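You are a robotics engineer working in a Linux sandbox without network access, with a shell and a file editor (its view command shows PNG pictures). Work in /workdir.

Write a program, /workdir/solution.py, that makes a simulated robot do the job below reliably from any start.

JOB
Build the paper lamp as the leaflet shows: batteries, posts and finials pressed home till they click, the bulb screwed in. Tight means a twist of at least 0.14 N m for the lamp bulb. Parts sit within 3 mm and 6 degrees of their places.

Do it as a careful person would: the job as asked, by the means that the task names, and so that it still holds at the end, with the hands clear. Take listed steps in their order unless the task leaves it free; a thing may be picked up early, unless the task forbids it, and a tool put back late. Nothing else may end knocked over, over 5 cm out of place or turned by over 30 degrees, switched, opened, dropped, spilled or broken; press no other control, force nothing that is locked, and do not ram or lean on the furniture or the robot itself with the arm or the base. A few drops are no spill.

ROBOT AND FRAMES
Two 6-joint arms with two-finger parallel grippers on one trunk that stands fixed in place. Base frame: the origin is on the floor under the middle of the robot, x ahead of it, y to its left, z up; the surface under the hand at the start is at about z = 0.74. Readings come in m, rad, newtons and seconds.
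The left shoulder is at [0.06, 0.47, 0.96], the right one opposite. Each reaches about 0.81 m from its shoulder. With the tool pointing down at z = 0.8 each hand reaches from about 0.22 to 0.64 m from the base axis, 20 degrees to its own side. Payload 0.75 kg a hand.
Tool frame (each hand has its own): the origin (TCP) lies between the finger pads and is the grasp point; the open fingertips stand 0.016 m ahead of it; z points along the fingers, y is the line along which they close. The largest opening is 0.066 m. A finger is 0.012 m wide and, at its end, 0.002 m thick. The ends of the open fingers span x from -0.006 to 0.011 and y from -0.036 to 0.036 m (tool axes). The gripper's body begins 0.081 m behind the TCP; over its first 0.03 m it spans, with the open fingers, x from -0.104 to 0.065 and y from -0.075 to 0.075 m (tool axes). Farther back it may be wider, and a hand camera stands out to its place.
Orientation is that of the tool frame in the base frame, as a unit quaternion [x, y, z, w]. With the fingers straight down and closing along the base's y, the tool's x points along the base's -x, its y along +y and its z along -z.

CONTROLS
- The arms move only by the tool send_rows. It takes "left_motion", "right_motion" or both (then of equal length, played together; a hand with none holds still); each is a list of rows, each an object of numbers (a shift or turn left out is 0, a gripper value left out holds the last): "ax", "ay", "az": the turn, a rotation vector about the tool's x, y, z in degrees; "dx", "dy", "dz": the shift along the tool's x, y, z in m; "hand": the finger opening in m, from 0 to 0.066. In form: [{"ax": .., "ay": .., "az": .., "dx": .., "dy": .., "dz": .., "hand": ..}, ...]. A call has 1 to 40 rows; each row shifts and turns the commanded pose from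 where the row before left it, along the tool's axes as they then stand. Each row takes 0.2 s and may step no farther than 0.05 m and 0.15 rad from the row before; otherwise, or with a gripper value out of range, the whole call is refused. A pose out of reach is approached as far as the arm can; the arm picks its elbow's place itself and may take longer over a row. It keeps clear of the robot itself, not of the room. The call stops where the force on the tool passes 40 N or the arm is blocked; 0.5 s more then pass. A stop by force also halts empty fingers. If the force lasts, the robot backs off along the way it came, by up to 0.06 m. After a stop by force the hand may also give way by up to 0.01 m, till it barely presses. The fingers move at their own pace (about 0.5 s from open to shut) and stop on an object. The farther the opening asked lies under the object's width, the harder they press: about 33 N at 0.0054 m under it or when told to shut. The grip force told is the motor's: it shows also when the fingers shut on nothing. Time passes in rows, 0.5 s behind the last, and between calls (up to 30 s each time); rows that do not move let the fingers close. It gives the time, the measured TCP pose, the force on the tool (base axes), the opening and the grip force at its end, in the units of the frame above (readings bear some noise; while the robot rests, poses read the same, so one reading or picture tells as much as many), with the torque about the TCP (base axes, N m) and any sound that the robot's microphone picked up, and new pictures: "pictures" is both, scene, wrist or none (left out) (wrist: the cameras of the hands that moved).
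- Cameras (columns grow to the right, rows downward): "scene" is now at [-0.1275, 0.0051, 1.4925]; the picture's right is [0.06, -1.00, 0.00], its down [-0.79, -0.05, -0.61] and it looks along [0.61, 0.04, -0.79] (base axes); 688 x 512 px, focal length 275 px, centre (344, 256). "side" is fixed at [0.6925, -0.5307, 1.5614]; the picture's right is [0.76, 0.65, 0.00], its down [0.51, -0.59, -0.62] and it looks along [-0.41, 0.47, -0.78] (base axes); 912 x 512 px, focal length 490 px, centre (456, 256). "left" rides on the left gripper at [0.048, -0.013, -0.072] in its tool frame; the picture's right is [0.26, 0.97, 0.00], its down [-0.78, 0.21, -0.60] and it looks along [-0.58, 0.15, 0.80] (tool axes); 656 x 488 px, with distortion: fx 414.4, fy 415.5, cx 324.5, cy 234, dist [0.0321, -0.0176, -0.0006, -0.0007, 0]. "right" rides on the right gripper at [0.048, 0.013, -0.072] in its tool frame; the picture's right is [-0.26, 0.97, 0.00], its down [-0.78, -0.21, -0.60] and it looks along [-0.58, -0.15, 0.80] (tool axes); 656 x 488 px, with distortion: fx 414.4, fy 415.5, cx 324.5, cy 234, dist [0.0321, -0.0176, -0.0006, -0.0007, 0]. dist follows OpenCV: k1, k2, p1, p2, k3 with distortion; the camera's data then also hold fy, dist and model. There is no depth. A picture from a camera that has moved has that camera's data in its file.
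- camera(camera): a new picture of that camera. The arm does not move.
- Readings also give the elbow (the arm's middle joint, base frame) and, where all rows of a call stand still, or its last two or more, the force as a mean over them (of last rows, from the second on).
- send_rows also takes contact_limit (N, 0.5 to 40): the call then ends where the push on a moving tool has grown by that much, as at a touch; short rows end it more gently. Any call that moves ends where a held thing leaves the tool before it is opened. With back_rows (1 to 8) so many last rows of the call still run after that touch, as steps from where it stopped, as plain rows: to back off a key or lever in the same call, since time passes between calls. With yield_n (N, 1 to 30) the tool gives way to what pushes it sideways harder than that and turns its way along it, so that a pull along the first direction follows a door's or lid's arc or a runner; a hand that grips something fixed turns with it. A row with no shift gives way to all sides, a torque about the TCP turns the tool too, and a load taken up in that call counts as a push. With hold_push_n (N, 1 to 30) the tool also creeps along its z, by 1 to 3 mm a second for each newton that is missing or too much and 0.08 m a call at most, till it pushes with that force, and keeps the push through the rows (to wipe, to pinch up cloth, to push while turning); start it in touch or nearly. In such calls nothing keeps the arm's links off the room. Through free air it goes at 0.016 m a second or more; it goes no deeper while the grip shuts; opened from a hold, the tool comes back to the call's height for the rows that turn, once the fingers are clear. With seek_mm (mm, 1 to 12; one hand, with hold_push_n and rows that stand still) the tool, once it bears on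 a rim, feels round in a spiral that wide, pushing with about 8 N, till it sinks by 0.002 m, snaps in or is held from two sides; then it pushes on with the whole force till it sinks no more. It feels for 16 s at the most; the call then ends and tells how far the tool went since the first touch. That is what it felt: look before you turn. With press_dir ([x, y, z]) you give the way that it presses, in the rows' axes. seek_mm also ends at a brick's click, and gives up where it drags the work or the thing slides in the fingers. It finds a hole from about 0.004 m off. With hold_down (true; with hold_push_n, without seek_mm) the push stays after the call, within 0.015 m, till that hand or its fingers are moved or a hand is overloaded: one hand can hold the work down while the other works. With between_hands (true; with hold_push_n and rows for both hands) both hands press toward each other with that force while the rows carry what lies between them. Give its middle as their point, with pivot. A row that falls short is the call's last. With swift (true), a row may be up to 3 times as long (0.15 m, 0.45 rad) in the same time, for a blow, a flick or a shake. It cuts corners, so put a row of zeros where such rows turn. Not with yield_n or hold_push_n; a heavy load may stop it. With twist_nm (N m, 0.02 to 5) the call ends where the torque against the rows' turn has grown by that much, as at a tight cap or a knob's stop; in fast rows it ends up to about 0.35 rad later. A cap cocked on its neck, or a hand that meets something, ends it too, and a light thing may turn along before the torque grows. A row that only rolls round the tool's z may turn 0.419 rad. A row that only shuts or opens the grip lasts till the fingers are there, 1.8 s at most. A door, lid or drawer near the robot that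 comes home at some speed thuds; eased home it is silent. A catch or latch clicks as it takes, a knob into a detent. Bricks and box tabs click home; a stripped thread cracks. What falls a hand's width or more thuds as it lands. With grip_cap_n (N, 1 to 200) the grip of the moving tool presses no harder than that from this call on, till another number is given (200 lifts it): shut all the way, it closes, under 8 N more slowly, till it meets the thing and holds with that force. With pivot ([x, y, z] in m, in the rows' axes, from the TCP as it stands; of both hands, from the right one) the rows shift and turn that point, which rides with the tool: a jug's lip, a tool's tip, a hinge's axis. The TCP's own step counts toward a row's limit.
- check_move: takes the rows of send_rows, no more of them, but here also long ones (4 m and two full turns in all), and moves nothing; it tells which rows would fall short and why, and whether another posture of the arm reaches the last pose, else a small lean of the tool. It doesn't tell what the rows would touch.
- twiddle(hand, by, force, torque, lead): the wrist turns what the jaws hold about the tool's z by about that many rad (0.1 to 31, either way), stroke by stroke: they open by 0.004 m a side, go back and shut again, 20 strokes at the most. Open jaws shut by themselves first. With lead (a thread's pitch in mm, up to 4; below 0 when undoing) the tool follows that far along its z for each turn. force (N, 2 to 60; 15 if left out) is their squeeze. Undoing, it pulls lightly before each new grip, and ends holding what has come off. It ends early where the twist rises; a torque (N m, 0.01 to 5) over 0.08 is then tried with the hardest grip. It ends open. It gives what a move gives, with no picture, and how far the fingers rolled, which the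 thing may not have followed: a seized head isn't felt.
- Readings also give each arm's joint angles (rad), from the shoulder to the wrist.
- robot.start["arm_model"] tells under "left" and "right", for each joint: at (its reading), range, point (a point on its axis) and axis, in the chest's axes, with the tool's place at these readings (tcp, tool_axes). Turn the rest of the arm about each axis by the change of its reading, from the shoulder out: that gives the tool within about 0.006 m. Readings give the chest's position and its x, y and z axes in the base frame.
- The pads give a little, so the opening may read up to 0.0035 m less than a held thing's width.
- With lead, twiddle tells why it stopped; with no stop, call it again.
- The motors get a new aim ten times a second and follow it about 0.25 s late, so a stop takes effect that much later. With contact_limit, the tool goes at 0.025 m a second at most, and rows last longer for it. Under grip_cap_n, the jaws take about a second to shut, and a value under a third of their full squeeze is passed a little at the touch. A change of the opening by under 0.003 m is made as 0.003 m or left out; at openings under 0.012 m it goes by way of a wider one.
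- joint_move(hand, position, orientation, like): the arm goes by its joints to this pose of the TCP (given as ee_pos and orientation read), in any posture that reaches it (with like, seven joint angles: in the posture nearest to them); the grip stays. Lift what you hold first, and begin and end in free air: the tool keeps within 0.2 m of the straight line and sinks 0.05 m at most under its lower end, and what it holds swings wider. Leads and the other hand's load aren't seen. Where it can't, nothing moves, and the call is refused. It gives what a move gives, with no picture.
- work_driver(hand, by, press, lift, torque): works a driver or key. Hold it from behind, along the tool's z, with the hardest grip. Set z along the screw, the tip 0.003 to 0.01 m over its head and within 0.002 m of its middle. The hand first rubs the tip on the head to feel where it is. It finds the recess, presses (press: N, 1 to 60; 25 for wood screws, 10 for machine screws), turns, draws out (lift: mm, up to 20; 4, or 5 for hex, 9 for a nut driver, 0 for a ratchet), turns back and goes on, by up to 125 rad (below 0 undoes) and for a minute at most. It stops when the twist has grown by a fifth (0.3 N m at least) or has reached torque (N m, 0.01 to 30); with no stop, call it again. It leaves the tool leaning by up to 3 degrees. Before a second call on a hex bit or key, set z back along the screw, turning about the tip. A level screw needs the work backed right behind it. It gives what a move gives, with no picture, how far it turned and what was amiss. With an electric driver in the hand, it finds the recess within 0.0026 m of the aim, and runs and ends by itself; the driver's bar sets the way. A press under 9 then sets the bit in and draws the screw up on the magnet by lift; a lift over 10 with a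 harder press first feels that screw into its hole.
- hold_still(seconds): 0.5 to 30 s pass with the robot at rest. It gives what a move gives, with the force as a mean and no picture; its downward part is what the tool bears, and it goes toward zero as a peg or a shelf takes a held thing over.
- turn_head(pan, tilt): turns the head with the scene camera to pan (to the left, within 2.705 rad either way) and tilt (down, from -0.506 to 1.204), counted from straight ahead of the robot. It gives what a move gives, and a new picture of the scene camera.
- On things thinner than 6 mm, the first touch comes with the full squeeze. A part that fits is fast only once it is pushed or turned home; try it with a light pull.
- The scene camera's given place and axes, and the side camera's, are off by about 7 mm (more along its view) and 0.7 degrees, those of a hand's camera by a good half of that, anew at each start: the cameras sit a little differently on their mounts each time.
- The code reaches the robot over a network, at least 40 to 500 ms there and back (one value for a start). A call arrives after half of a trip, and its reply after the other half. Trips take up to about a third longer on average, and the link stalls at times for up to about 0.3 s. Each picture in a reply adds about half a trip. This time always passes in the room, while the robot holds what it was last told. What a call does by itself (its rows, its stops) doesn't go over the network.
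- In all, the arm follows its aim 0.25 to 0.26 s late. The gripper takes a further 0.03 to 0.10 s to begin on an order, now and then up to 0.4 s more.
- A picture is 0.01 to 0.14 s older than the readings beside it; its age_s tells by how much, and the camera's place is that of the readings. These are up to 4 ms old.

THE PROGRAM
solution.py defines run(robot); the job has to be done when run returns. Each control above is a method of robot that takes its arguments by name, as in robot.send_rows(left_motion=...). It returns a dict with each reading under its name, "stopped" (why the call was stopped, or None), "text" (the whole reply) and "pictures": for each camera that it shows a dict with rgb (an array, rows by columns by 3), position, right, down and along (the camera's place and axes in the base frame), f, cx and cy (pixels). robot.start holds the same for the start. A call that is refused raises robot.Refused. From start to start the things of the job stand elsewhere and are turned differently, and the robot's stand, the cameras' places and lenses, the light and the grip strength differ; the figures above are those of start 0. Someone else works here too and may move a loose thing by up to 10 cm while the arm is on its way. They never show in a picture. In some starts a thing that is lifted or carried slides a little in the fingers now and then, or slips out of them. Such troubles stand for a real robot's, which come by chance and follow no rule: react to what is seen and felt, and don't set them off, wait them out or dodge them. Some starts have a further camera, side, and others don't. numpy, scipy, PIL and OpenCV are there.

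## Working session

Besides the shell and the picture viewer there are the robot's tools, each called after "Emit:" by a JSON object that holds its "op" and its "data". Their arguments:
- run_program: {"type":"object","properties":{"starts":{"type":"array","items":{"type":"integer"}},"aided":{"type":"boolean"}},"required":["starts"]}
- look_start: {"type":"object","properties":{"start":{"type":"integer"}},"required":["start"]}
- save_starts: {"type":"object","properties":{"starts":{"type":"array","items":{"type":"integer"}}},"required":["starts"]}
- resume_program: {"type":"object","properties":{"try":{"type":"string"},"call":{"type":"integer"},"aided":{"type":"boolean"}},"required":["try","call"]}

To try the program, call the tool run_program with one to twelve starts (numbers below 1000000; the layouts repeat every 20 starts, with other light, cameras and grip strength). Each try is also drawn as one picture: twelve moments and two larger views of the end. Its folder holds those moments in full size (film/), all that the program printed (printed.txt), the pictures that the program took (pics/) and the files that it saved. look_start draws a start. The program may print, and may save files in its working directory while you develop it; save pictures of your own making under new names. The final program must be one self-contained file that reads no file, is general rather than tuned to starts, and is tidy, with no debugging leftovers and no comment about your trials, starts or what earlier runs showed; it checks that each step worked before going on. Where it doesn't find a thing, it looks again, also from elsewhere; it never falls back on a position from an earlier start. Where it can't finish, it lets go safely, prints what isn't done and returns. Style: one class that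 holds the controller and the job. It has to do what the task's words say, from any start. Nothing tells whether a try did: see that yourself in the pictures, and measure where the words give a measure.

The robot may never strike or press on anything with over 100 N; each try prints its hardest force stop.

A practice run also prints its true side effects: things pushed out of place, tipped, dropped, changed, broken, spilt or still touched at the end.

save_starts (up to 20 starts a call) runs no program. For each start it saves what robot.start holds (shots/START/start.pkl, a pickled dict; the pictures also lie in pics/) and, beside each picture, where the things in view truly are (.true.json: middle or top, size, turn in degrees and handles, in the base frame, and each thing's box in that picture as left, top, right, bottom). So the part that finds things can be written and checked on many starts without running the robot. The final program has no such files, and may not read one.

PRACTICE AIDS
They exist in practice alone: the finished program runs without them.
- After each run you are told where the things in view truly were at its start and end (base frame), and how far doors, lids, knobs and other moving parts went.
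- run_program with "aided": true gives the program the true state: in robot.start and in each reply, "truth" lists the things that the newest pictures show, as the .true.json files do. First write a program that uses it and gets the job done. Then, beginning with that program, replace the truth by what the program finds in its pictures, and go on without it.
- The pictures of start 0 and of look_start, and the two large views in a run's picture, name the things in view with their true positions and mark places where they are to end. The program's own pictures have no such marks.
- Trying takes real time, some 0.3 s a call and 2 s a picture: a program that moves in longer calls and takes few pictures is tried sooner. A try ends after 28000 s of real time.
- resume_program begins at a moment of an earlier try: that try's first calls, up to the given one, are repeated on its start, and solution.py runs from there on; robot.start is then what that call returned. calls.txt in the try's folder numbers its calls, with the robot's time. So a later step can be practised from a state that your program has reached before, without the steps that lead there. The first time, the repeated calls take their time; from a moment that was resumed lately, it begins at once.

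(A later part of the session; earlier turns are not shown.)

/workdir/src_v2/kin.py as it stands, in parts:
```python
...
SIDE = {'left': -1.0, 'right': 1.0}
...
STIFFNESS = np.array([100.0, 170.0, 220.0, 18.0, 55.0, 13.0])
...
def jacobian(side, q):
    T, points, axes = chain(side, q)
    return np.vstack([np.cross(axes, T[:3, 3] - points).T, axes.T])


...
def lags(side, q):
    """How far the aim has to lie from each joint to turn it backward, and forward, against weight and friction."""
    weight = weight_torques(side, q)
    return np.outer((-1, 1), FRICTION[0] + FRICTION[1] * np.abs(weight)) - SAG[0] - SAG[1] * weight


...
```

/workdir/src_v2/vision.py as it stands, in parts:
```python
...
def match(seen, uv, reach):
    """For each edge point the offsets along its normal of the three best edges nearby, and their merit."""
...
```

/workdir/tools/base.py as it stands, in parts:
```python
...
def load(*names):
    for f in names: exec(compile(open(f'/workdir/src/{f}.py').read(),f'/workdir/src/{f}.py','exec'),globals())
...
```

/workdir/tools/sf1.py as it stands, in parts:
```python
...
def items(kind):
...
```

```bash
cd /workdir && cat > tools/presses.py <<'E'
import sys,glob,re,numpy as np,collections,pickle
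np.set_printoptions(precision=1,suppress=True,linewidth=220)
for d in sorted(glob.glob(f'/workdir/runs/{sys.argv[1]}_*')):
    L={e['n']:e for e in pickle.load(open(d+'/log.pkl','rb')) if 'n' in e}
    ev=[]
    for l in open(d+'/dev.txt'):
        m=re.match(r'\[(\d+) \d+\] misfit (\w+) \[([^\]]*)\] \[([^\]]*)\]',l)
        if m:
            e=('m',int(m[1]),m[2],np.array(m[3].split(),float),np.array(m[4].split(),float))
            if not(ev and ev[-1][0]=='m' and ev[-1][1]==e[1]): ev.append(e)
        m=re.match(r'\[(\d+) \d+\] pressed ([\d.]+) (\[[^\]]*\]) (\[[^\]]*\]) (\w+)',l)
        if m: ev.append(('p',int(m[1]),float(m[2]),eval(m[3]),m[5]))
    for a,p,b in zip(ev,ev[1:],ev[2:]):
        if p[0]=='p' and a[0]=='m' and b[0]=='m' and a[2]==sys.argv[2] and p[2]>=12:
            e=L[p[1]]; T=e['T']
            print(d[-3:],p[1],e['h'][0],'%4.1f'%p[2],p[4][0],'F',np.round(p[3]).astype(int),'before',a[3],a[4][:2].astype(int),'after',b[3],b[4][:2].astype(int),'q2 %.2f lean %.2f'%(e['q'][2],np.arccos(-T[2,2])),'dq',((e['q']-e['q0'])*1e3).round().astype(int))
E
python3 tools/presses.py 017 finial
```

```text
101 707 r 12.0 T F [ 2 -3 15] before [ 0.1 -0.3  1.6] [-2  1] after [-0.1  0.2 -0.9] [-4 14] q2 1.02 lean 0.79 dq [-1  1  2 13  2  2]
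101 741 r 12.0 T F [ 4  1 17] before [-0.2 -0.7  1.4] [-6 -1] after [-0.4 -0.   0.3] [-11   1] q2 1.19 lean 0.42 dq [ 1 -2 10 -3 -4  4]
101 774 r 12.0 T F [ 8 10 19] before [0.1 0.5 4.5] [ 5 -2] after [-0.2  0.1 -0. ] [10 -2] q2 1.03 lean 0.39 dq [-2  2 13  8 -6  1]
101 811 r 12.0 T F [13  9 20] before [-0.6 -0.3  1.6] [4 4] after [ 0.4 -0.2  0.4] [ 12 -20] q2 1.58 lean 0.58 dq [  3   0   6 -28  -8  11]
122 753 r 12.0 T F [12 14 22] before [ 0.7 -0.1  4.2] [-2  0] after [-0.1 -0.2  0.2] [-4  3] q2 0.80 lean 0.89 dq [ 1  0  9 -2 -2  7]
122 784 r 12.0 T F [ 6  4 17] before [-0.1 -0.8  4.6] [ 4 -5] after [ 0.8 -0.4  0.6] [  1 -16] q2 1.07 lean 0.70 dq [  1   2   7 -16  -3   7]
122 818 r 12.0 T F [ 6  7 19] before [ 0.3 -0.7  1.5] [ 1 -4] after [ 0.4 -0.5 -0.1] [-17   3] q2 1.21 lean 0.71 dq [-2  0  3 16 -1  6]
122 866 r 12.0 T F [ 5  3 17] before [ 0.1 -0.6  4.6] [-4  2] after [-0.  -1.   0.1] [-15  20] q2 1.23 lean 0.48 dq [-6  3  5 23 -2  2]
123 933 r 12.0 T F [10 14 21] before [-0.8 -0.5  1.3] [-1 -1] after [-0.3  0.1 -0. ] [ 7 -6] q2 0.79 lean 0.99 dq [  0  -6  17  10 -14 -10]
123 992 r 12.0 T F [ 3  2 16] before [-0.2 -0.9  1.9] [-17  -2] after [-0.6 -0.5  0.5] [-15  10] q2 1.12 lean 0.81 dq [ -2  -5  17  14 -10   3]
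123 1024 r 12.0 T F [3 5 1] before [-0.7 -0.4  1.4] [-1  2] after [-0.4  0.3  0.1] [5 4] q2 0.97 lean 0.60 dq [ 0 -2  8  7 -8 -1]
123 1224 r 12.0 T F [ 4 11 20] before [-0.2 -0.5  1.4] [-2 36] after [-0.2  0.   0.2] [ 7 15] q2 1.71 lean 1.24 dq [  0  -2  -2  34 -21 -11]
124 688 r 12.0 T F [ 6  7 20] before [0.  0.5 2. ] [6 1] after [-0.2  0.4  0.3] [ 5 -1] q2 1.00 lean 0.81 dq [ 1 -1  6 -3 -4  0]
124 720 r 12.0 T F [ 9 10 23] before [-0.  -0.4  2.5] [0 3] after [ 0.  -0.7  0.6] [ -7 -11] q2 0.98 lean 0.41 dq [  5   0   3 -13  -2  -2]
124 750 r 12.0 T F [10 15 27] before [-0.4 -0.2  1.4] [-2  2] after [-0.  -0.1 -0.1] [ 10 -14] q2 0.95 lean 0.40 dq [  6   1   5 -15  -2   4]
124 781 r 12.0 T F [-5  3 20] before [0.1 0.5 4.1] [-4  5] after [ 0.  -0.2 -0.1] [-12 -27] q2 1.54 lean 0.76 dq [  8  -1   6 -33 -12  -3]
126 753 l 12.0 T F [ 5 -4 16] before [0.9 0.2 1.5] [-4 -5] after [ 2.   0.1 -1.3] [-12 -18] q2 1.09 lean 0.40 dq [  3   3   3 -12   1   0]
126 787 r 12.0 T F [ 9  6 20] before [-0.7  0.2  1.7] [ 0 12] after [0.  0.1 0. ] [19 -9] q2 1.02 lean 0.83 dq [  1  -1   0 -31  -3   4]
126 822 r 12.0 T F [12 21 23] before [-0.2 -0.5  1. ] [-4 -3] after [-0.4 -0.1 -0. ] [2 0] q2 0.94 lean 0.80 dq [ 1 -3 11 -1 -5  8]
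126 858 r 12.0 T F [ 1  1 18] before [ 0.3 -0.1  1.4] [ -5 -10] after [-0.5 -0.   0.1] [-5 -9] q2 1.09 lean 0.42 dq [ 0 -2  6  4  1 -1]
130 753 l 12.0 T F [ 8 -5 20] before [-0.2 -0.   2.1] [1 5] after [-0.3 -0.3  0.4] [-6  3] q2 0.99 lean 0.40 dq [-2  0  4  8 -1  0]
130 812 r 12.0 T F [-2 -3 18] before [0.1 0.6 1.8] [-30  16] after [-0.1 -0.7  0.1] [-46  29] q2 0.97 lean 1.08 dq [ -1   2  -1  48   6 -37]
130 849 r 12.0 T F [ 1  2 19] before [-0.7  0.1  1.1] [-18  19] after [-0.7  0.  -0.2] [-19  38] q2 0.97 lean 0.86 dq [ -5   1  -3  38   2 -21]
130 882 r 12.0 T F [-2 -1 20] before [ 1.7 -0.3  3.6] [11  4] after [-0.6  0.5  2.4] [ 9 25] q2 0.86 lean 0.47 dq [  2   7  -2 -13  14  -1]
132 869 r 12.0 T F [-2 -1  0] before [ 0.4 -0.2  1.3] [ 2 -5] after [ 0.7 -0.6  0. ] [-15   4] q2 0.58 lean 0.99 dq [ 0 -8 19  5 -2  9]
132 922 r 12.0 T F [-17 -10  15] before [0.9 0.6 1.5] [-15  -7] after [ 0.4 -0.6 -0. ] [-36 -15] q2 0.92 lean 0.69 dq [  3   2  -2 -16  12   0]
132 963 r 12.0 T F [-7 -2 15] before [-0.5 -0.5  1.9] [-1  1] after [-0.5 -0.4  0.2] [-20   2] q2 0.89 lean 0.87 dq [  4   1  -1 -24   5   7]
132 994 r 12.0 T F [ 5  7 17] before [-0.7  0.6  4.2] [3 0] after [-0.1  0.7  0.1] [ 5 -5] q2 1.14 lean 0.40 dq [ 0  5  3  6  1 -5]
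135 904 r 12.0 T F [ 6  7 20] before [ 0.6 -0.2  2.3] [-5 -5] after [ 0.6 -0.1  0.1] [-2 -6] q2 1.03 lean 0.59 dq [ -3   5  -2   6   5 -14]
135 936 r 12.0 T F [ 1  6 18] before [-0.4  1.   2.2] [ 3 -4] after [0.3 1.3 0.7] [21 -2] q2 1.19 lean 0.40 dq [  3   6  -8 -15   6  -1]
135 1005 r 12.0 T F [10 19 24] before [-0.2  0.6  1.1] [-4  1] after [ 0.1 -0.3  0.2] [-15   4] q2 1.09 lean 0.34 dq [ 0  4  1 11 -8 -5]
135 1065 r 12.0 T F [ 7  9 19] before [-1.3  1.5  2.1] [1 1] after [0.4 0.7 2.2] [-7 -2] q2 1.72 lean 0.53 dq [ -2   4  -4  23  -2 -13]
139 817 l 12.0 F F [ 19 -11  23] before [-3.2 -0.5  1.9] [20  2] after [-2.1 -0.2  1.8] [42  6] q2 1.56 lean 0.66 dq [  7  -4   2 -23 -11   7]
139 821 l 16.2 F F [ 18 -12  31] before [-2.1 -0.2  1.8] [42  6] after [-1.6 -0.1  1.9] [66  6] q2 1.56 lean 0.64 dq [  7  -4  -3 -25  -5   7]
139 825 l 20.4 F F [-1  1 -2] before [-1.6 -0.1  1.9] [66  6] after [-1.6  0.3  2.5] [87  6] q2 1.57 lean 0.62 dq [  7  -5  -2 -27 -10  11]
139 829 l 25.2 F F [-2 -1 -2] before [-1.6  0.3  2.5] [87  6] after [-1.4  0.4  2.5] [115  18] q2 1.57 lean 0.59 dq [ 11  -1 -10 -39  -2  10]
139 851 l 12.0 T F [ 4 -3 16] before [-0.3 -0.3  2.3] [ 6 -5] after [-0.5 -0.2  1.3] [ 23 -62] q2 1.43 lean 0.28 dq [ 0 13 -3 -8 10 -2]
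139 1075 r 12.0 F F [12 10 18] before [ 1.5 -1.   2.2] [ 17 -12] after [ 0.6 -0.4  1.9] [58 20] q2 1.06 lean 0.79 dq [ -2   0  13 -19   2  -5]
139 1079 r 16.2 F F [2 3 1] before [ 0.6 -0.4  1.9] [58 20] after [0.4 0.2 2.5] [73 19] q2 1.07 lean 0.79 dq [-1  1 -3 -8 -1 -3]
139 1083 r 20.4 F F [14 14 26] before [0.4 0.2 2.5] [73 19] after [ 1.2 -0.   2.8] [81 10] q2 1.08 lean 0.79 dq [ -2  -3   3 -20   4   9]
139 1087 r 25.2 F F [-1 -1  0] before [ 1.2 -0.   2.8] [81 10] after [0.8 0.2 3.5] [89  9] q2 1.08 lean 0.78 dq [  0   2  -4 -18   1   9]
139 1110 l 12.0 F F [ 7 -6 17] before [-0.6 -0.5  2.6] [62 -1] after [-0.5 -0.3  2.2] [100 -21] q2 1.06 lean 0.47 dq [-2 -1 22 23 -9  0]
139 1114 l 16.2 T F [ 6 -8  4] before [-0.5 -0.3  2.2] [100 -21] after [-0.3 -0.4  1.5] [ 89 -30] q2 1.08 lean 0.46 dq [-3 -5  9 15 -9 -4]
139 1152 r 12.0 T F [ -2 -12  12] before [-0.9  0.4  1.8] [-8  9] after [-0.1  0.7  0.5] [ -6 -13] q2 0.86 lean 0.87 dq [ -2   4   0  19  10 -11]
139 1189 r 12.0 F F [ 5 15 18] before [-0.8 -0.7  4.1] [ 11 -81] after [-0.3 -0.5  2.2] [ 12 -44] q2 1.59 lean 1.45 dq [  1   3   4  28 -19   1]
139 1193 r 16.2 F F [ 7 15 25] before [-0.3 -0.5  2.2] [ 12 -44] after [-0.6 -0.5  1.9] [ 17 -17] q2 1.59 lean 1.43 dq [ -2  -7   1  26 -16 -10]
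139 1197 r 20.4 F F [ 8 13 32] before [-0.6 -0.5  1.9] [ 17 -17] after [-0.7 -0.7  1.9] [27 15] q2 1.59 lean 1.40 dq [ -3 -10  -2  37 -17 -15]
139 1201 r 25.2 F F [ 0 -1  1] before [-0.7 -0.7  1.9] [27 15] after [-1.  -0.3  3.1] [47 39] q2 1.59 lean 1.38 dq [ -2 -10   1  22 -16  -3]
139 1225 l 12.0 T F [ 0 -4 15] before [ 0.4 -0.   3.7] [31 33] after [-0.1  0.9  0.9] [29 41] q2 1.22 lean 0.27 dq [ 5  9  2 -9  4  2]
```

```bash
cd /workdir && cat > /tmp/t4.py <<'E'
exec(open('/workdir/src/kin.py').read())
import pickle,glob,re
np.set_printoptions(precision=2,suppress=True,linewidth=220)
X=[];Y=[];F=[];A=[];M=[]
for d in sorted(glob.glob('/workdir/runs/017_*')):
    L={e['n']:e for e in pickle.load(open(d+'/log.pkl','rb')) if 'n' in e}
    for l in open(d+'/dev.txt'):
        m=re.match(r'\[(\d+) \d+\] pressed ([\d.]+) ',l)
        if m and float(m[2])>=12:
            e=L[int(m[1])]
            if e['r']['stopped']: continue
            side=SIDE[e['h']]; J=jacobian(side,e['q0']); f=float(m[2])
            dq=e['q']-e['q0']; dx=J@dq
            dq_clean=dq-np.linalg.solve(J,np.r_[0,0,dx[2],0,0,0])
            X.append(-f*J[2]/STIFFNESS); Y.append(dq_clean); F.append(np.r_[f,e['r'][e['h']+'_force'],e['r'][e['h']+'_wrist_torque']]); A.append(dx)
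            M.append(np.r_[J.T@np.r_[e['r'][e['h']+'_force'],e['r'][e['h']+'_wrist_torque']], e['aim0']-e['q']-lags(side,e['q']).mean(0)])
X,Y,F,A,M=map(np.array,(X,Y,F,A,M))
print(len(X))
for j in range(6):
    c=np.polyfit(X[:,j],Y[:,j],1) if X[:,j].std()>1e-6 else [0,0]
    k=np.polyfit(M[:,6+j],-M[:,j],1)
    print(j,'load mean %.1f std %.1f'%(X[:,j].mean()*1e3,X[:,j].std()*1e3),'dq mean %.1f std %.1f'%(Y[:,j].mean()*1e3,Y[:,j].std()*1e3),'slope %.2f icpt %.1f'%(c[0],c[1]*1e3),'corr %.2f'%np.corrcoef(X[:,j],Y[:,j])[0,1],'| K %.1f %.2f corr %.2f'%(*k,np.corrcoef(M[:,6+j],-M[:,j])[0,1]))
print('Fz/f',np.percentile(F[:,3]/F[:,0],[10,50,90]),'rot',np.percentile(np.linalg.norm(A[:,3:],axis=1),[50,90])*1e3)
E
python3 /tmp/t4.py
```

```text
105
0 load mean 0.0 std 0.0 dq mean 0.3 std 3.2 slope 0.00 icpt 0.0 corr nan | K 102.4 -0.11 corr 0.30
1 load mean 46.0 std 8.6 dq mean -5.3 std 5.6 slope -0.23 icpt 5.5 corr -0.36 | K 187.9 0.08 corr 0.81
2 load mean 21.0 std 4.2 dq mean 0.8 std 7.0 slope 0.32 icpt -5.9 corr 0.19 | K 61.9 8.09 corr 0.17
3 load mean -8.4 std 59.6 dq mean -5.7 std 29.7 slope 0.45 icpt -1.9 corr 0.90 | K 62.0 -0.07 corr 0.98
4 load mean 1.4 std 20.4 dq mean -0.2 std 11.3 slope 0.43 icpt -0.8 corr 0.78 | K 124.6 0.45 corr 0.91
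5 load mean 0.0 std 0.0 dq mean 0.2 std 12.6 slope 0.00 icpt 0.0 corr 0.02 | K 6.0 -0.04 corr 0.29
Fz/f [1.28 1.52 1.79] rot [21.94 38.03]
numpy/lib/_function_base_impl.py:3065: RuntimeWarning: invalid value encountered in divide
  c /= stddev[:, None]
numpy/lib/_function_base_impl.py:3066: RuntimeWarning: invalid value encountered in divide
  c /= stddev[None, :]
```

```bash
cd /workdir && cat > /tmp/t5.py <<'E'
exec(open('/workdir/src/kin.py').read())
import pickle,glob,re
np.set_printoptions(precision=2,suppress=True,linewidth=220)
M=[]
for d in sorted(glob.glob('/workdir/runs/017_*')):
    for e in pickle.load(open(d+'/log.pkl','rb')):
        if 'n' not in e or e['r']['stopped'] or not e['play'] or e['rows'][-1]: continue
        side=SIDE[e['h']]; J=jacobian(side,e['q'])
        M.append(np.r_[-J.T@np.r_[e['r'][e['h']+'_force'],e['r'][e['h']+'_wrist_torque']], e['aim0']-e['q']-lags(side,e['q']).mean(0),e['play']['free'],int(d[-3:])])
M=np.array(M)
for j in range(6):
    x=M[:,6+j]*1e3; y=M[:,j]
    edges=[-200,-70,-50,-35,-25,-15,-8,-3,3,8,15,25,35,50,70,200]
    print('joint',j,' '.join('%.0f:%.2f±%.2f'%(x[m].mean(),np.median(y[m]),y[m].std()) for a,b in zip(edges,edges[1:]) for m in [(x>=a)&(x<b)] if m.sum()>4))
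    m=np.abs(y)>np.percentile(np.abs(y),70)
    print('   inverse regression K', 1/np.polyfit(y,x*1e-3,1)[0], 'per start',[int(1/np.polyfit(y[M[:,13]==s],x[M[:,13]==s]*1e-3,1)[0]) for s in np.unique(M[:,13])])
E
python3 /tmp/t5.py
```

```text
joint 0 -9:-0.84±2.62 -5:-0.28±1.69 0:0.02±1.65 5:0.37±1.73 9:-0.05±1.04
   inverse regression K 1733.379263239608 per start [1405, 1455, 1378, 1886, 1383, 1293, 2514, 1668, 1167, 1282]
joint 1 -52:-10.86±3.53 -40:-2.60±1.70 -30:-1.75±2.06 -20:-0.08±1.52 -13:0.23±1.50 -6:2.21±1.86 1:-1.54±2.88 6:-0.88±2.47 13:1.08±1.83 21:1.90±2.14 29:2.50±2.77 42:3.10±2.96 61:11.49±4.97 78:14.78±2.61
   inverse regression K 236.04552266224113 per start [290, 326, 275, 257, 257, 241, 190, 394, 160, 254]
joint 2 -29:-5.74±2.68 -18:-4.51±2.57 -11:-3.39±3.09 -6:-2.44±3.42 0:1.10±3.66 5:2.33±2.71 11:2.79±2.72 19:4.02±3.58 29:7.33±4.68 40:2.11±6.16
   inverse regression K 525.0149094703614 per start [436, 470, 590, 505, 561, 466, 963, 473, 494, 535]
joint 3 -59:-3.40±0.65 -42:-2.74±0.73 -31:-1.69±0.62 -18:-0.93±0.78 -11:-0.43±0.62 -5:-0.02±0.50 0:0.02±0.49 5:0.03±0.46 11:0.08±0.51 18:0.53±0.56 28:1.33±0.90 44:2.79±0.47 58:3.81±0.62
   inverse regression K 90.17984567655196 per start [82, 93, 93, 95, 100, 126, 98, 98, 70, 74]
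joint 4 -27:-3.00±1.16 -18:-1.83±3.25 -11:0.28±2.61 -5:0.11±2.56 -0:-0.31±2.76 5:-0.87±2.94 11:-2.36±3.06 18:-0.00±3.55 28:3.69±3.29 39:5.17±1.19
   inverse regression K -5819.787026640627 per start [-1768, -2137, -9388, -3481, -2013, -3716, 1717, -1914, -3364, 1541]
joint 5 -29:-0.06±0.20 -19:-0.02±0.12 -11:0.00±0.08 -5:-0.00±0.07 -0:-0.00±0.07 5:0.00±0.06 11:0.01±0.07 18:0.01±0.13 31:0.03±0.13
   inverse regression K 47.23988690145005 per start [54, 44, 38, 33, 62, 61, 50, 35, -2373, 39]
```

```bash
cd /workdir && cat > /tmp/t6.py <<'E'
exec(open('/workdir/src/kin.py').read())
import pickle,glob,re,collections
np.set_printoptions(precision=2,suppress=True,linewidth=220)
D=collections.defaultdict(list)
for d in sorted(glob.glob('/workdir/runs/017_*')):
    L={e['n']:e for e in pickle.load(open(d+'/log.pkl','rb')) if 'n' in e}
    kind=None
    for l in open(d+'/dev.txt'):
        m=re.match(r'\[(\d+) \d+\] misfit (\w+)',l)
        if m: kind=m[2]
        m=re.match(r'\[(\d+) \d+\] pressed ([\d.]+) ',l)
        if m:
            e=L[int(m[1])]
            if e['r']['stopped']: continue
            side=SIDE[e['h']]; J=jacobian(side,e['q0']); f=float(m[2])
            dq=e['q']-e['q0']; dx=J@dq
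            dq_clean=dq-np.linalg.solve(J,np.r_[0,0,dx[2],0,0,0])
            D[kind,f>=12].append(np.r_[-f*J[2]/STIFFNESS,dq_clean,f,e['r'][e['h']+'_force'],np.hypot(*e['r'][e['h']+'_force'][:2]),dx[2]])
for k,v in D.items():
    v=np.array(v)
    if len(v)<6: continue
    out=[]
    for j in (3,4):
        c=np.polyfit(v[:,j],v[:,6+j],1); out.append('j%d slope %.2f icpt %.1f corr %.2f (load std %.0f)'%(j,c[0],c[1]*1e3,np.corrcoef(v[:,j],v[:,6+j])[0,1],v[:,j].std()*1e3))
    print(k,len(v),*out,'f %.1f Fz %.1f Fh %.1f'%(v[:,12].mean(),v[:,15].mean(),v[:,16].mean()))
E
python3 /tmp/t6.py; grep -n "STIFF" -r src_v1/*.py tools/*.py | head
```

```text
('battery', True) 24 j3 slope 0.64 icpt -2.4 corr 0.96 (load std 54) j4 slope 0.53 icpt 2.2 corr 0.97 (load std 25) f 14.4 Fz 20.6 Fh 9.6
('post', False) 26 j3 slope 0.95 icpt -1.8 corr 0.89 (load std 26) j4 slope 1.34 icpt 4.5 corr 0.64 (load std 3) f 5.0 Fz 8.3 Fh 6.7
('post', True) 40 j3 slope 0.35 icpt -0.1 corr 0.94 (load std 64) j4 slope 0.23 icpt -2.8 corr 0.56 (load std 10) f 12.0 Fz 18.7 Fh 12.6
('panel', False) 50 j3 slope 0.56 icpt -3.1 corr 0.74 (load std 26) j4 slope 1.80 icpt 1.4 corr 0.35 (load std 3) f 5.5 Fz 11.5 Fh 11.8
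('finial', True) 41 j3 slope 0.41 icpt 0.5 corr 0.86 (load std 52) j4 slope 0.39 icpt 0.1 corr 0.60 (load std 19) f 12.6 Fz 19.7 Fh 11.1
('battery', False) 16 j3 slope 0.77 icpt -1.2 corr 0.80 (load std 13) j4 slope 0.68 icpt 0.9 corr 0.66 (load std 9) f 5.0 Fz 9.4 Fh 9.2
('roof', False) 6 j3 slope 0.68 icpt 4.0 corr 0.90 (load std 24) j4 slope 1.05 icpt 0.6 corr 0.25 (load std 2) f 5.3 Fz 11.6 Fh 8.0
('finial', False) 42 j3 slope 0.43 icpt 4.0 corr 0.60 (load std 22) j4 slope 0.87 icpt 4.8 corr 0.62 (load std 10) f 5.5 Fz 10.0 Fh 9.1
src_v1/core.py:330:            load = -push * jacobian(arm.side, q)[2] / STIFFNESS
src_v1/kin.py:93:STIFFNESS = np.array([100.0, 170.0, 220.0, 18.0, 55.0, 13.0])
tools/dry.py:21:SAG*=0; FRICTION*=0; STIFFNESS*=1e6
```

```bash
cd /workdir && cat > /tmp/t7.py <<'E'
import sys,glob,re,numpy as np,collections,pickle
ent=dict(battery=[20],bulb=[14.5],post=[16],frame=[24],finial=[12],roof=[8],panel=[135,159])
res=collections.defaultdict(list)
for d in sorted(glob.glob(f'/workdir/runs/01[57]_*')):
    ev=[]
    for l in open(d+'/dev.txt'):
        m=re.match(r'\[(\d+) \d+\] misfit (\w+) \[([^\]]*)\] \[([^\]]*)\]',l)
        if m:
            e=('m',int(m[1]),m[2],np.array(m[3].split(),float),np.array(m[4].split(),float))
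            if not(ev and ev[-1][0]=='m' and ev[-1][1]==e[1]): ev.append(e)
        m=re.match(r'\[(\d+) \d+\] pressed ([\d.]+) (\[[^\]]*\]) (\[[^\]]*\]) (\w+)',l)
        if m: ev.append(('p',int(m[1]),float(m[2])))
    for a,p,b in zip(ev,ev[1:],ev[2:]):
        if p[0]=='p' and a[0]=='m' and b[0]=='m' and p[2] in(5,9):
            h=min(ent[a[2]],key=lambda h:abs(h-a[3][2]))
            if h-a[3][2]<2.5: res[a[2],h,p[2]].append((np.hypot(*a[3][:2]),h-a[3][2],b[3][2]<h-4.5 and np.hypot(*b[3][:2])<4))
for k,v in sorted(res.items()):
    print(k,' '.join('%.1f/%.1f%s'%(x[0],x[1],'+' if x[2] else '-') for x in sorted(v)))
E
python3 /tmp/t7.py; awk -F'[][ ]' '$2>=470 && $2<=560' runs/017_start135/dev.txt | grep -E "misfit panel|SETBACK|TAKE|STEP|DONE|pressed|RETRY|REPLY|AGAIN|JUMP|observer" | uniq -f2 | cut -c1-150
```

```text
('battery', 20, 5.0) 0.9/-1.8+ 1.3/-0.3- 1.3/-0.1+ 1.4/0.2+ 1.6/0.4+ 1.8/-0.4- 2.1/0.3+ 2.6/-1.9- 2.9/0.1+ 3.0/-2.0- 3.0/-0.3- 3.5/-0.1- 3.5/-0.4- 3.8/-0.6- 5.0/-0.7- 5.1/-0.8-
('bulb', 14.5, 5.0) 0.9/2.4+ 1.8/2.0+ 2.2/0.6+ 3.4/1.5+
('finial', 12, 5.0) 0.5/1.4+ 1.1/-0.4- 1.1/-1.9- 1.3/0.0- 1.3/-0.4- 1.5/-0.4- 1.6/0.3+ 1.7/-0.2- 2.0/-1.4- 2.1/2.0+ 2.3/-0.9- 2.4/2.3+ 2.5/0.9- 2.6/-0.5- 2.6/-0.6- 2.7/-1.0- 2.7/-0.2- 2.7/0.3- 2.8/0.8+ 2.9/1.8+ 3.0/-0.5- 3.0/-0.3- 3.2/-0.6- 3.2/2.2- 3.3/0.8- 3.3/1.4- 3.5/1.4- 3.6/0.8- 3.9/-0.1- 3.9/0.8- 4.1/1.3- 4.5/1.2- 4.7/-0.5-
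('finial', 12, 9.0) 3.8/1.4- 3.9/1.4- 4.4/1.0- 6.8/1.0-
('frame', 24, 5.0) 1.4/2.3+ 3.7/1.9-
('frame', 24, 9.0) 3.1/2.2+
('panel', 135, 5.0) 0.8/2.4- 1.2/1.4+ 1.3/1.9+ 1.8/2.1+ 2.0/1.9- 2.1/1.9- 2.1/-0.6- 2.3/2.1- 2.4/2.1- 2.5/-1.3- 2.5/1.4- 2.7/0.0- 2.8/-1.1- 3.1/2.2- 3.5/-0.3- 3.8/-1.5- 4.0/-0.6- 4.4/-0.5- 6.1/0.2-
('panel', 135, 9.0) 1.4/1.7- 2.3/2.0- 3.3/1.9- 4.2/2.4- 6.3/1.9-
('panel', 159, 5.0) 1.1/0.5+
('post', 16, 5.0) 0.6/-1.0+ 0.7/1.3+ 0.7/1.6+ 0.9/1.3+ 0.9/1.3+ 0.9/1.4+ 0.9/-1.0- 1.0/2.1+ 1.2/-1.0- 1.3/1.4+ 1.3/2.2+ 1.3/-1.0- 1.4/-1.5- 1.4/1.6+ 1.6/1.1+ 1.6/-0.2+ 1.8/1.7+ 2.5/0.3+ 2.5/0.3+ 2.6/-0.5- 2.7/0.3+ 2.8/-1.7- 2.8/-0.9- 2.9/-2.1+ 3.1/-0.6- 3.4/0.3- 3.6/-1.6- 3.8/0.0- 3.9/-1.5- 4.3/-0.3- 4.5/-0.3- 5.1/-1.2- 6.0/-0.4- 6.0/-0.4-
('roof', 8, 5.0) 2.2/1.9+ 2.5/1.4- 2.8/1.6+ 3.3/1.4-
[475 865] STEP put_in right 0.9231 0
[484 887] misfit panel [  0.7   3.4 154.7] [ 15. -11.   4.]
[487 892] misfit panel [ -0.7   3.4 152.6] [-2.  6.  1.]
[490 895] misfit panel [ -0.2   0.8 139.7] [-6.  4.  5.]
[493 900] misfit panel [ -0.2   2.8 136.1] [-10.   8.   4.]
[494 903] pressed 5 [9.1, 17.6, 18.0] [-0.14, -0.37, -0.28] False
[497 904] misfit panel [  0.2   4.  135.7] [-26.   2.  -1.]
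[497 904] RETRY
[503 910] misfit panel [  0.3   3.2 139.6] [-0. -1.  7.]
[506 914] misfit panel [  0.2   2.5 136.3] [-13.   7.   3.]
[507 918] pressed 5 [10.7, 21.4, 18.3] [-0.05, -0.28, -0.16] False
[510 918] misfit panel [  0.7   4.8 137. ] [-32.   1.  -6.]
[510 918] RETRY
[516 924] misfit panel [  1.2   3.6 140.9] [ 5. -5.  1.]
[519 929] misfit panel [  0.4   2.5 138.1] [-10.   6.   0.]
[519 929] RETRY
[525 934] misfit panel [ -0.3   3.7 140.1] [ 7.  3. -3.]
[528 939] misfit panel [  1.9   1.8 137.7] [-11.  -6.   5.]
[528 939] RETRY
[534 944] misfit panel [ -0.    4.5 141.4] [ 7. -0.  0.]
[537 949] misfit panel [ -3.7   0.9 136.5] [-1. 19. 14.]
[538 953] pressed 5 [8.5, 19.0, 17.8] [-0.11, -0.28, -0.02] False
[541 954] misfit panel [ -3.6   3.6 135.5] [-1. 33. 14.]
[541 954] RETRY
[544 956] SETBACK the panel does not go in
[544 956] misfit panel [ -3.7   5.7 136.1] [ 6. 34. 12.]
[544 956] STEP put_in right -2.792 0
[552 967] misfit panel [ -1.    3.  163.3] [7. 4. 6.]
[555 972] misfit panel [ -1.5   1.5 151.5] [-7. 15.  1.]
[558 975] misfit panel [ -2.6   2.  144.7] [-4.  8.  1.]
```

```bash
cd /workdir && for s in 122 130 132 135; do echo == $s; grep -n -B4 -A12 "not where it was" runs/017_start$s/dev.txt | grep -E "SETBACK|TAKE| see .*(finial|post|panel)|guesses" | cut -c1-200; done
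```

```text
== 122
805-[826 1321] TAKE finial [ 0.057  -0.1597  0.0088] right z [ 0.9975  0.     -0.0707] at [0.001  0.     0.0114] put_in 2.764
806-[830 1340] see 212 r [-0.0, -0.2, 0.1, 0.1, 0.4, 0.6] 0.53/163 finial 0.32/52 [0.3, 0.8, 1.6, 2.4, 2.4, -0.1]
807:[830 1340] SETBACK the finial is not where it was
809-[832 1348] see 213 r [-0.2, -0.3, 0.0, -0.7, -1.3, 0.8] 0.82/803 finial 0.39/8 [0.0, -0.0, 0.1, -0.0, 0.2, -0.0]
810-[834 1354] see 214 r [-0.2, 0.0, 0.1, -1.3, 1.2, 0.6] 0.79/799 finial 0.66/36 [-0.1, 0.0, 0.2, -1.4, -0.4, 0.0]
811-[834 1354] TAKE finial [ 0.0563 -0.1598  0.0092] right z [ 0.9975  0.     -0.0707] at [0.001  0.     0.0114] put_in 2.729
812-[836 1358] see 215 r [0.0, -0.1, -0.1, -0.1, 0.5, 0.7] 0.55/166 finial 0.30/51 [0.4, 0.3, 1.7, 2.0, 3.5, -0.0]
813:[836 1358] SETBACK the finial is not where it was
815-[838 1364] see 216 r [-0.1, -0.3, 0.4, 1.6, 0.4, -0.1] 0.82/448 finial 0.41/37 [0.0, 0.1, 0.8, 0.2, 0.4, 0.0]
816-[840 1370] see 217 r [-0.6, -0.2, 0.2, -0.8, -0.3, 0.4] 0.79/698 finial 0.26/28 [0.0, -0.0, -0.1, 0.0, 0.2, -0.0]
817-[842 1375] see 218 r [-0.1, -0.1, -0.0, -0.0, -0.1, 0.3] 0.80/546 finial 0.15/34 [0.1, 0.1, 0.0, -0.4, 0.4, 0.0]
819-[844 1380] guesses finial [ 0.0513 -0.151   0.    ] True [-0. -0.  1.] 560 0.78 [-0.1 -1.  -0. ] 324 0.42 [0.1 1.  0. ] 317 0.39
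820-[844 1380] TAKE finial [ 0.0513 -0.151   0.    ] right z [ 0.2397  0.4152 -0.8776] at [0.0002 0.0004 0.0106] put_in 4.593
821-[847 1391] see 220 r [0.2, -0.3, 0.1, 0.8, 0.1, -0.7] 0.70/184 finial 0.86/61 [-0.2, -0.5, 0.2, -0.8, 6.4, -0.3]
822-[847 1391] guesses finial [ 0.0511 -0.1514  0.0002] True [0. 0. 1.] 873 0.87 [-0.7 -0.7 -0. ] 723 0.62 [ 0.  0. -1.] 543 0.77
823-[849 1393] see 221 r [-0.2, -0.1, -0.1, 0.4, 0.0, -0.4] 0.73/140 finial 0.78/63 [0.0, 0.1, 0.4, 3.3, -3.1, -1.9]
== 130
714-[761 1296] TAKE finial [-0.0327 -0.3803  0.0008] right z [ 0.2027  0.7566 -0.6216] at [0.0002 0.0008 0.0109] put_in 3.373
715-[764 1310] see 203 r [-0.5, -0.1, -0.4, 1.2, 0.0, -0.2] 0.71/345 finial 0.00/50 [0.0, -0.0, 0.0, -0.1, -0.1, 0.1]
716:[764 1310] SETBACK the finial is not where it was
718-[766 1315] see 204 r [-0.1, -0.2, -0.1, -1.1, 0.8, -0.1] 0.82/357 finial 0.00/36 [0.0, 0.0, 0.0, 0.0, 0.0, 0.0]
719-[768 1320] see 205 r [-0.1, 0.1, -0.5, -0.1, -1.0, 0.7] 0.73/280 finial 0.00/34 [0.0, -0.0, 0.0, 0.0, 0.0, 0.0]
720-[770 1322] see 206 r [-0.1, 0.2, -0.1, 1.3, -1.5, -0.1] 0.81/411 finial 0.00/35 [0.0, -0.0, 0.0, 0.0, 0.0, 0.0]
722-[772 1325] guesses finial [ 0.0267 -0.3441  0.0001] True [0. 0. 1.] 718 0.97 [-0.2 -1.   0. ] 510 0.63 [-0.  0. -1.] 426 0.95
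723-[772 1325] TAKE finial [ 0.0194 -0.2731  0.0005] right z [ 0.2027  0.7566 -0.6216] at [0.0002 0.0008 0.0109] put_in 3.376
724-[774 1338] see 208 r [-0.3, -0.0, -0.0, 0.2, -0.4, -0.4] 0.84/334 finial 0.99/50 [0.2, -0.2, -0.1, -6.3, -0.4, 4.4]
725-[774 1338] guesses finial [ 0.0197 -0.2731  0.0002] True [0. 0. 1.] 932 0.99 [-0.3 -1.   0. ] 589 0.46 [ 0.  0. -1.] 521 0.63
726-[776 1340] see 209 r [-0.1, -0.0, -0.1, -0.1, 0.1, -0.1] 0.86/305 finial 0.99/51 [-0.0, -0.2, -0.0, -3.8, -1.0, 3.2]
== 132
357-[445 764] see 107 r [-0.3, -0.6, -0.1, 1.0, -1.3, 0.3] 0.54/446 post 0.33/154 [2.6, 0.1, -0.1, 56.1, -73.7, 0.5]
358-[447 766] see 108 r [0.0, 0.0, 0.0, 0.0, 0.0, 0.0] 0.39/301 post 0.04/93 [0.0, 0.0, 0.0, 0.0, 0.0, 0.0]
359:[447 766] SETBACK the post is not where it was
361-[449 776] see 109 r [-0.3, -0.0, -0.5, -0.0, -1.8, 1.3] 0.85/939 post 0.88/196 [0.7, 0.1, -1.1, 3.8, 2.8, 4.4]
365-[451 786] see 110 r [-0.4, 0.2, -0.1, -1.0, 0.2, -0.3] 0.83/803 post 0.81/390 [-0.0, -0.3, 0.1, 5.9, -5.5, 0.9]
366-[453 788] see 111 r [-0.1, -0.1, 0.1, -0.4, 0.2, -0.0] 0.82/645 post 0.80/280 [-0.1, 0.0, -0.0, 0.8, -0.0, -0.5]
369-[461 800] see 112 l [0.6, -1.1, 0.1, 1.6, 1.3, 1.2] r [-0.3, -0.0, 0.2, -0.3, 0.4, -0.2] 0.76/1113 post 0.78/408 [0.8, -0.3, -0.5, -11.8, -18.6, -2.5]
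491-[574 991] TAKE panel [-0.1595 -0.1506 -0.0004] right z [ 0.932   0.     -0.3624] at [-0.015  0.     0.127] put_in 1.054
492-[578 1013] see 142 r [-0.2, -0.2, -0.2, 0.2, -0.9, -0.3] 0.78/888 panel 0.19/94 [-0.1, -0.5, 0.0, 61.1, 0.0, 1.2]
493:[578 1013] SETBACK the panel is not where it was
495-[581 1026] see 143 r [-0.2, 0.0, -0.0, 0.3, 0.4, 0.1] 0.77/1466 panel 0.62/163 [0.1, 0.5, 0.1, -37.9, 6.1, 3.6]
496-[581 1026] TAKE panel [-0.1599 -0.15    0.0001] right z [ 0.932   0.     -0.3624] at [-0.015  0.     0.127] put_in 1.273
497-[584 1042] see 144 r [-0.1, -0.3, -0.0, 0.2, -1.0, -0.1] 0.79/870 panel 0.18/95 [-0.3, -0.5, 0.4, 72.7, -6.0, -0.3]
498:[584 1042] SETBACK the panel is not where it was
500-[587 1054] see 145 r [-0.6, -0.0, -0.3, 0.1, -2.5, 1.8] 0.72/939 panel 0.69/140 [-0.3, -0.2, 0.1, -6.2, -3.0, -1.4]
501-[587 1054] TAKE panel [-0.1602 -0.1502  0.0002] right z [ 0.9636  0.     -0.2675] at [0.    0.    0.127] put_in 1.482
502-[590 1068] see 146 r [-0.2, -0.1, -0.1, 0.4, -0.2, -0.2] 0.85/786 panel 0.55/100 [-0.2, -0.2, 0.1, 5.2, 0.2, 5.0]
503-[592 1070] see 147 r [-0.0, -0.0, -0.1, -0.1, -0.1, -0.3] 0.84/720 panel 0.34/106 [-0.3, -0.1, -0.0, -0.7, -1.2, 0.7]
508-[599 1079] see 148 r [-0.1, 0.0, -0.1, -0.4, 0.3, -0.0] 0.84/514 panel 0.60/59 [1.3, 0.4, -0.0, 3.7, -8.5, -7.1]
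765-[835 1482] TAKE finial [ 0.0532 -0.3947  0.009 ] right z [ 0.8912  0.     -0.4536] at [0.0009 0.     0.011 ] put_in 1.93
766-[838 1506] see 216 r [0.2, -0.0, -0.1, 0.2, 0.4, -0.2] 0.41/101 finial 0.26/53 [0.3, -1.7, -3.1, 5.2, 2.7, 1.7]
767:[838 1506] SETBACK the finial is not where it was
769-[840 1511] see 217 r [-0.5, 0.5, -0.2, -1.2, -1.2, -2.2] 0.82/210 finial 0.30/30 [-0.0, 0.1, -0.1, 0.1, -0.2, -0.0]
770-[842 1515] see 218 r [-0.0, 0.2, -0.1, -1.3, 1.1, -0.5] 0.80/508 finial 0.61/34 [-0.2, -0.1, 0.2, 0.9, -0.2, -0.0]
771-[842 1515] TAKE finial [ 0.0536 -0.3933  0.0091] right z [ 0.8912  0.     -0.4536] at [0.0009 0.     0.011 ] put_in 2.144
772-[844 1525] see 219 r [0.1, 0.1, 0.0, 0.3, 0.3, -0.5] 0.42/108 finial 0.19/52 [-0.4, -1.2, -4.0, 4.8, 0.3, 0.5]
773:[844 1525] SETBACK the finial is not where it was
775-[846 1528] see 220 r [-0.2, 0.3, 0.0, -0.6, -0.1, -0.8] 0.73/204 finial 0.34/32 [-0.1, 0.3, -0.1, -0.7, -0.6, -0.0]
776-[848 1530] see 221 r [-0.2, 0.3, -0.2, -0.5, -0.4, -0.9] 0.85/186 finial 0.81/33 [-0.3, -0.7, -0.4, 2.3, -1.7, -0.1]
777-[848 1530] TAKE finial [-0.0916 -0.3944  0.0008] right z [-0.2178  0.8128 -0.5403] at [-0.0002  0.0008  0.011 ] put_in 2.539
778-[850 1544] see 222 r [-0.4, 0.4, -0.2, -0.6, -0.2, 0.1] 0.76/401 finial 0.73/32 [0.1, -0.7, -0.6, 1.2, 0.2, 1.6]
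779-[850 1544] guesses finial [-0.0915 -0.3949  0.0003] True [0. 0. 1.] 727 0.81 [-0. -0. -1.] 596 0.56 [ 0.2 -1.  -0. ] 522 0.38
780-[852 1547] see 223 r [-0.0, 0.2, -0.1, -0.2, 0.3, 0.6] 0.72/434 finial 0.93/56 [-0.1, 0.5, -0.1, -20.7, -2.0, -0.1]
785-[857 1553] see 224 r [0.0, 0.3, -0.0, -0.1, -0.1, -0.4] 0.74/286 finial 0.74/43 [-0.1, 0.6, 0.3, -3.4, -1.3, 0.0]
871-[930 1660] TAKE finial [ 0.0543 -0.3936  0.0095] right z [ 0.9636  0.     -0.2675] at [0.001  0.     0.0112] put_in 3.255
872-[933 1674] see 244 r [-0.2, -0.1, -0.2, 0.4, -0.2, -0.3] 0.59/128 finial 0.17/49 [-0.1, -0.5, 0.5, -3.6, 1.9, 0.2]
873:[933 1674] SETBACK the finial is not where it was
875-[935 1678] see 245 r [-0.1, -0.2, -0.2, 0.1, -0.4, 0.5] 0.73/153 finial 0.34/34 [0.1, 0.1, 0.3, -0.4, 0.3, 0.0]
876-[937 1684] see 246 r [-0.7, 0.1, -0.4, 0.0, -2.2, -0.9] 0.77/257 finial 0.15/32 [0.0, -0.1, 0.1, 0.2, 0.1, -0.0]
877-[939 1687] see 247 r [-0.6, -0.1, -0.3, -0.2, -2.0, -0.5] 0.70/267 finial 0.22/32 [0.1, -0.2, 0.2, 0.7, 0.8, 0.1]
879-[941 1691] guesses finial [ 0.053  -0.3846  0.    ] True [ 0. -0.  1.] 591 0.84 [-0.  0. -1.] 329 0.82 [ 1.   0.2 -0. ] 283 0.00
880-[941 1691] TAKE finial [ 0.053  -0.3846  0.    ] right z [ 0.5539  0.5539 -0.6216] at [0.0006 0.0006 0.0109] put_in 3.77
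881-[943 1699] see 249 r [-0.2, -0.0, -0.1, -0.4, -0.8, 0.3] 0.80/159 finial 0.98/48 [-0.3, 0.4, 0.3, -10.5, -0.6, 5.1]
882-[943 1699] guesses finial [ 0.0529 -0.384   0.0002] True [-0.  0.  1.] 776 0.98 [ 0. -0. -1.] 618 0.68 [-0.7 -0.7  0. ] 556 0.44
883-[945 1701] see 250 r [0.0, 0.0, -0.0, -0.2, 0.0, 0.1] 0.84/125 finial 0.98/49 [-0.2, -0.4, 0.0, -2.7, 3.1, 2.8]
== 135
1005-[1013 1630] TAKE finial [-0.0576 -0.1525  0.0078] right z [0.9917 0.     0.1288] at [0.001  0.     0.0116] lay_down -0.4622
1006-[1017 1653] see 277 r [0.2, -0.2, -0.0, 0.1, 0.2, 0.1] 0.81/228 finial 0.22/47 [0.1, 1.1, 1.5, -2.3, 2.1, -0.2]
1007:[1017 1653] SETBACK the finial is not where it was
1009-[1019 1658] see 278 r [-0.4, -0.5, 0.5, 0.4, 1.2, 1.0] 0.80/686 finial 0.24/34 [-0.2, 0.1, 0.1, -0.6, -0.7, 0.0]
1010-[1021 1661] see 279 r [-0.4, -0.0, 0.4, -0.6, -0.7, 0.4] 0.83/733 finial 0.38/32 [-0.3, -0.1, 0.3, 0.0, -1.0, -0.0]
1011-[1023 1665] see 280 r [0.4, -0.3, 0.2, 0.8, 0.3, -0.1] 0.89/648 finial 0.10/29 [-0.0, -0.0, -0.0, 0.1, -0.0, -0.0]
1013-[1025 1667] guesses finial [-0.0617 -0.1419  0.0001] True [0. 0. 1.] 587 0.87 [ 0. -0. -1.] 328 0.88 [ 0.8 -0.6 -0. ] 272 0.33
1014-[1025 1667] TAKE finial [-0.0617 -0.1419  0.0001] right z [-0.4152  0.2397 -0.8776] at [-0.0004  0.0002  0.0106] put_in 4.129
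1015-[1027 1671] see 282 r [-0.2, 0.0, 0.0, -0.8, -0.2, 0.2] 0.84/233 finial 0.73/55 [-0.4, -0.2, 0.7, -0.9, 15.4, -0.7]
1016-[1027 1671] guesses finial [-0.0621 -0.1421  0.0003] True [0. 0. 1.] 578 0.73 [-0. -0. -1.] 312 0.70 [-1.   0.3 -0. ] 277 0.35
1017-[1029 1674] see 283 r [0.1, 0.0, -0.0, -0.2, 0.1, -0.4] 0.99/171 finial 1.00/57 [-0.9, -0.4, 0.9, -25.2, 69.1, -1.4]
```

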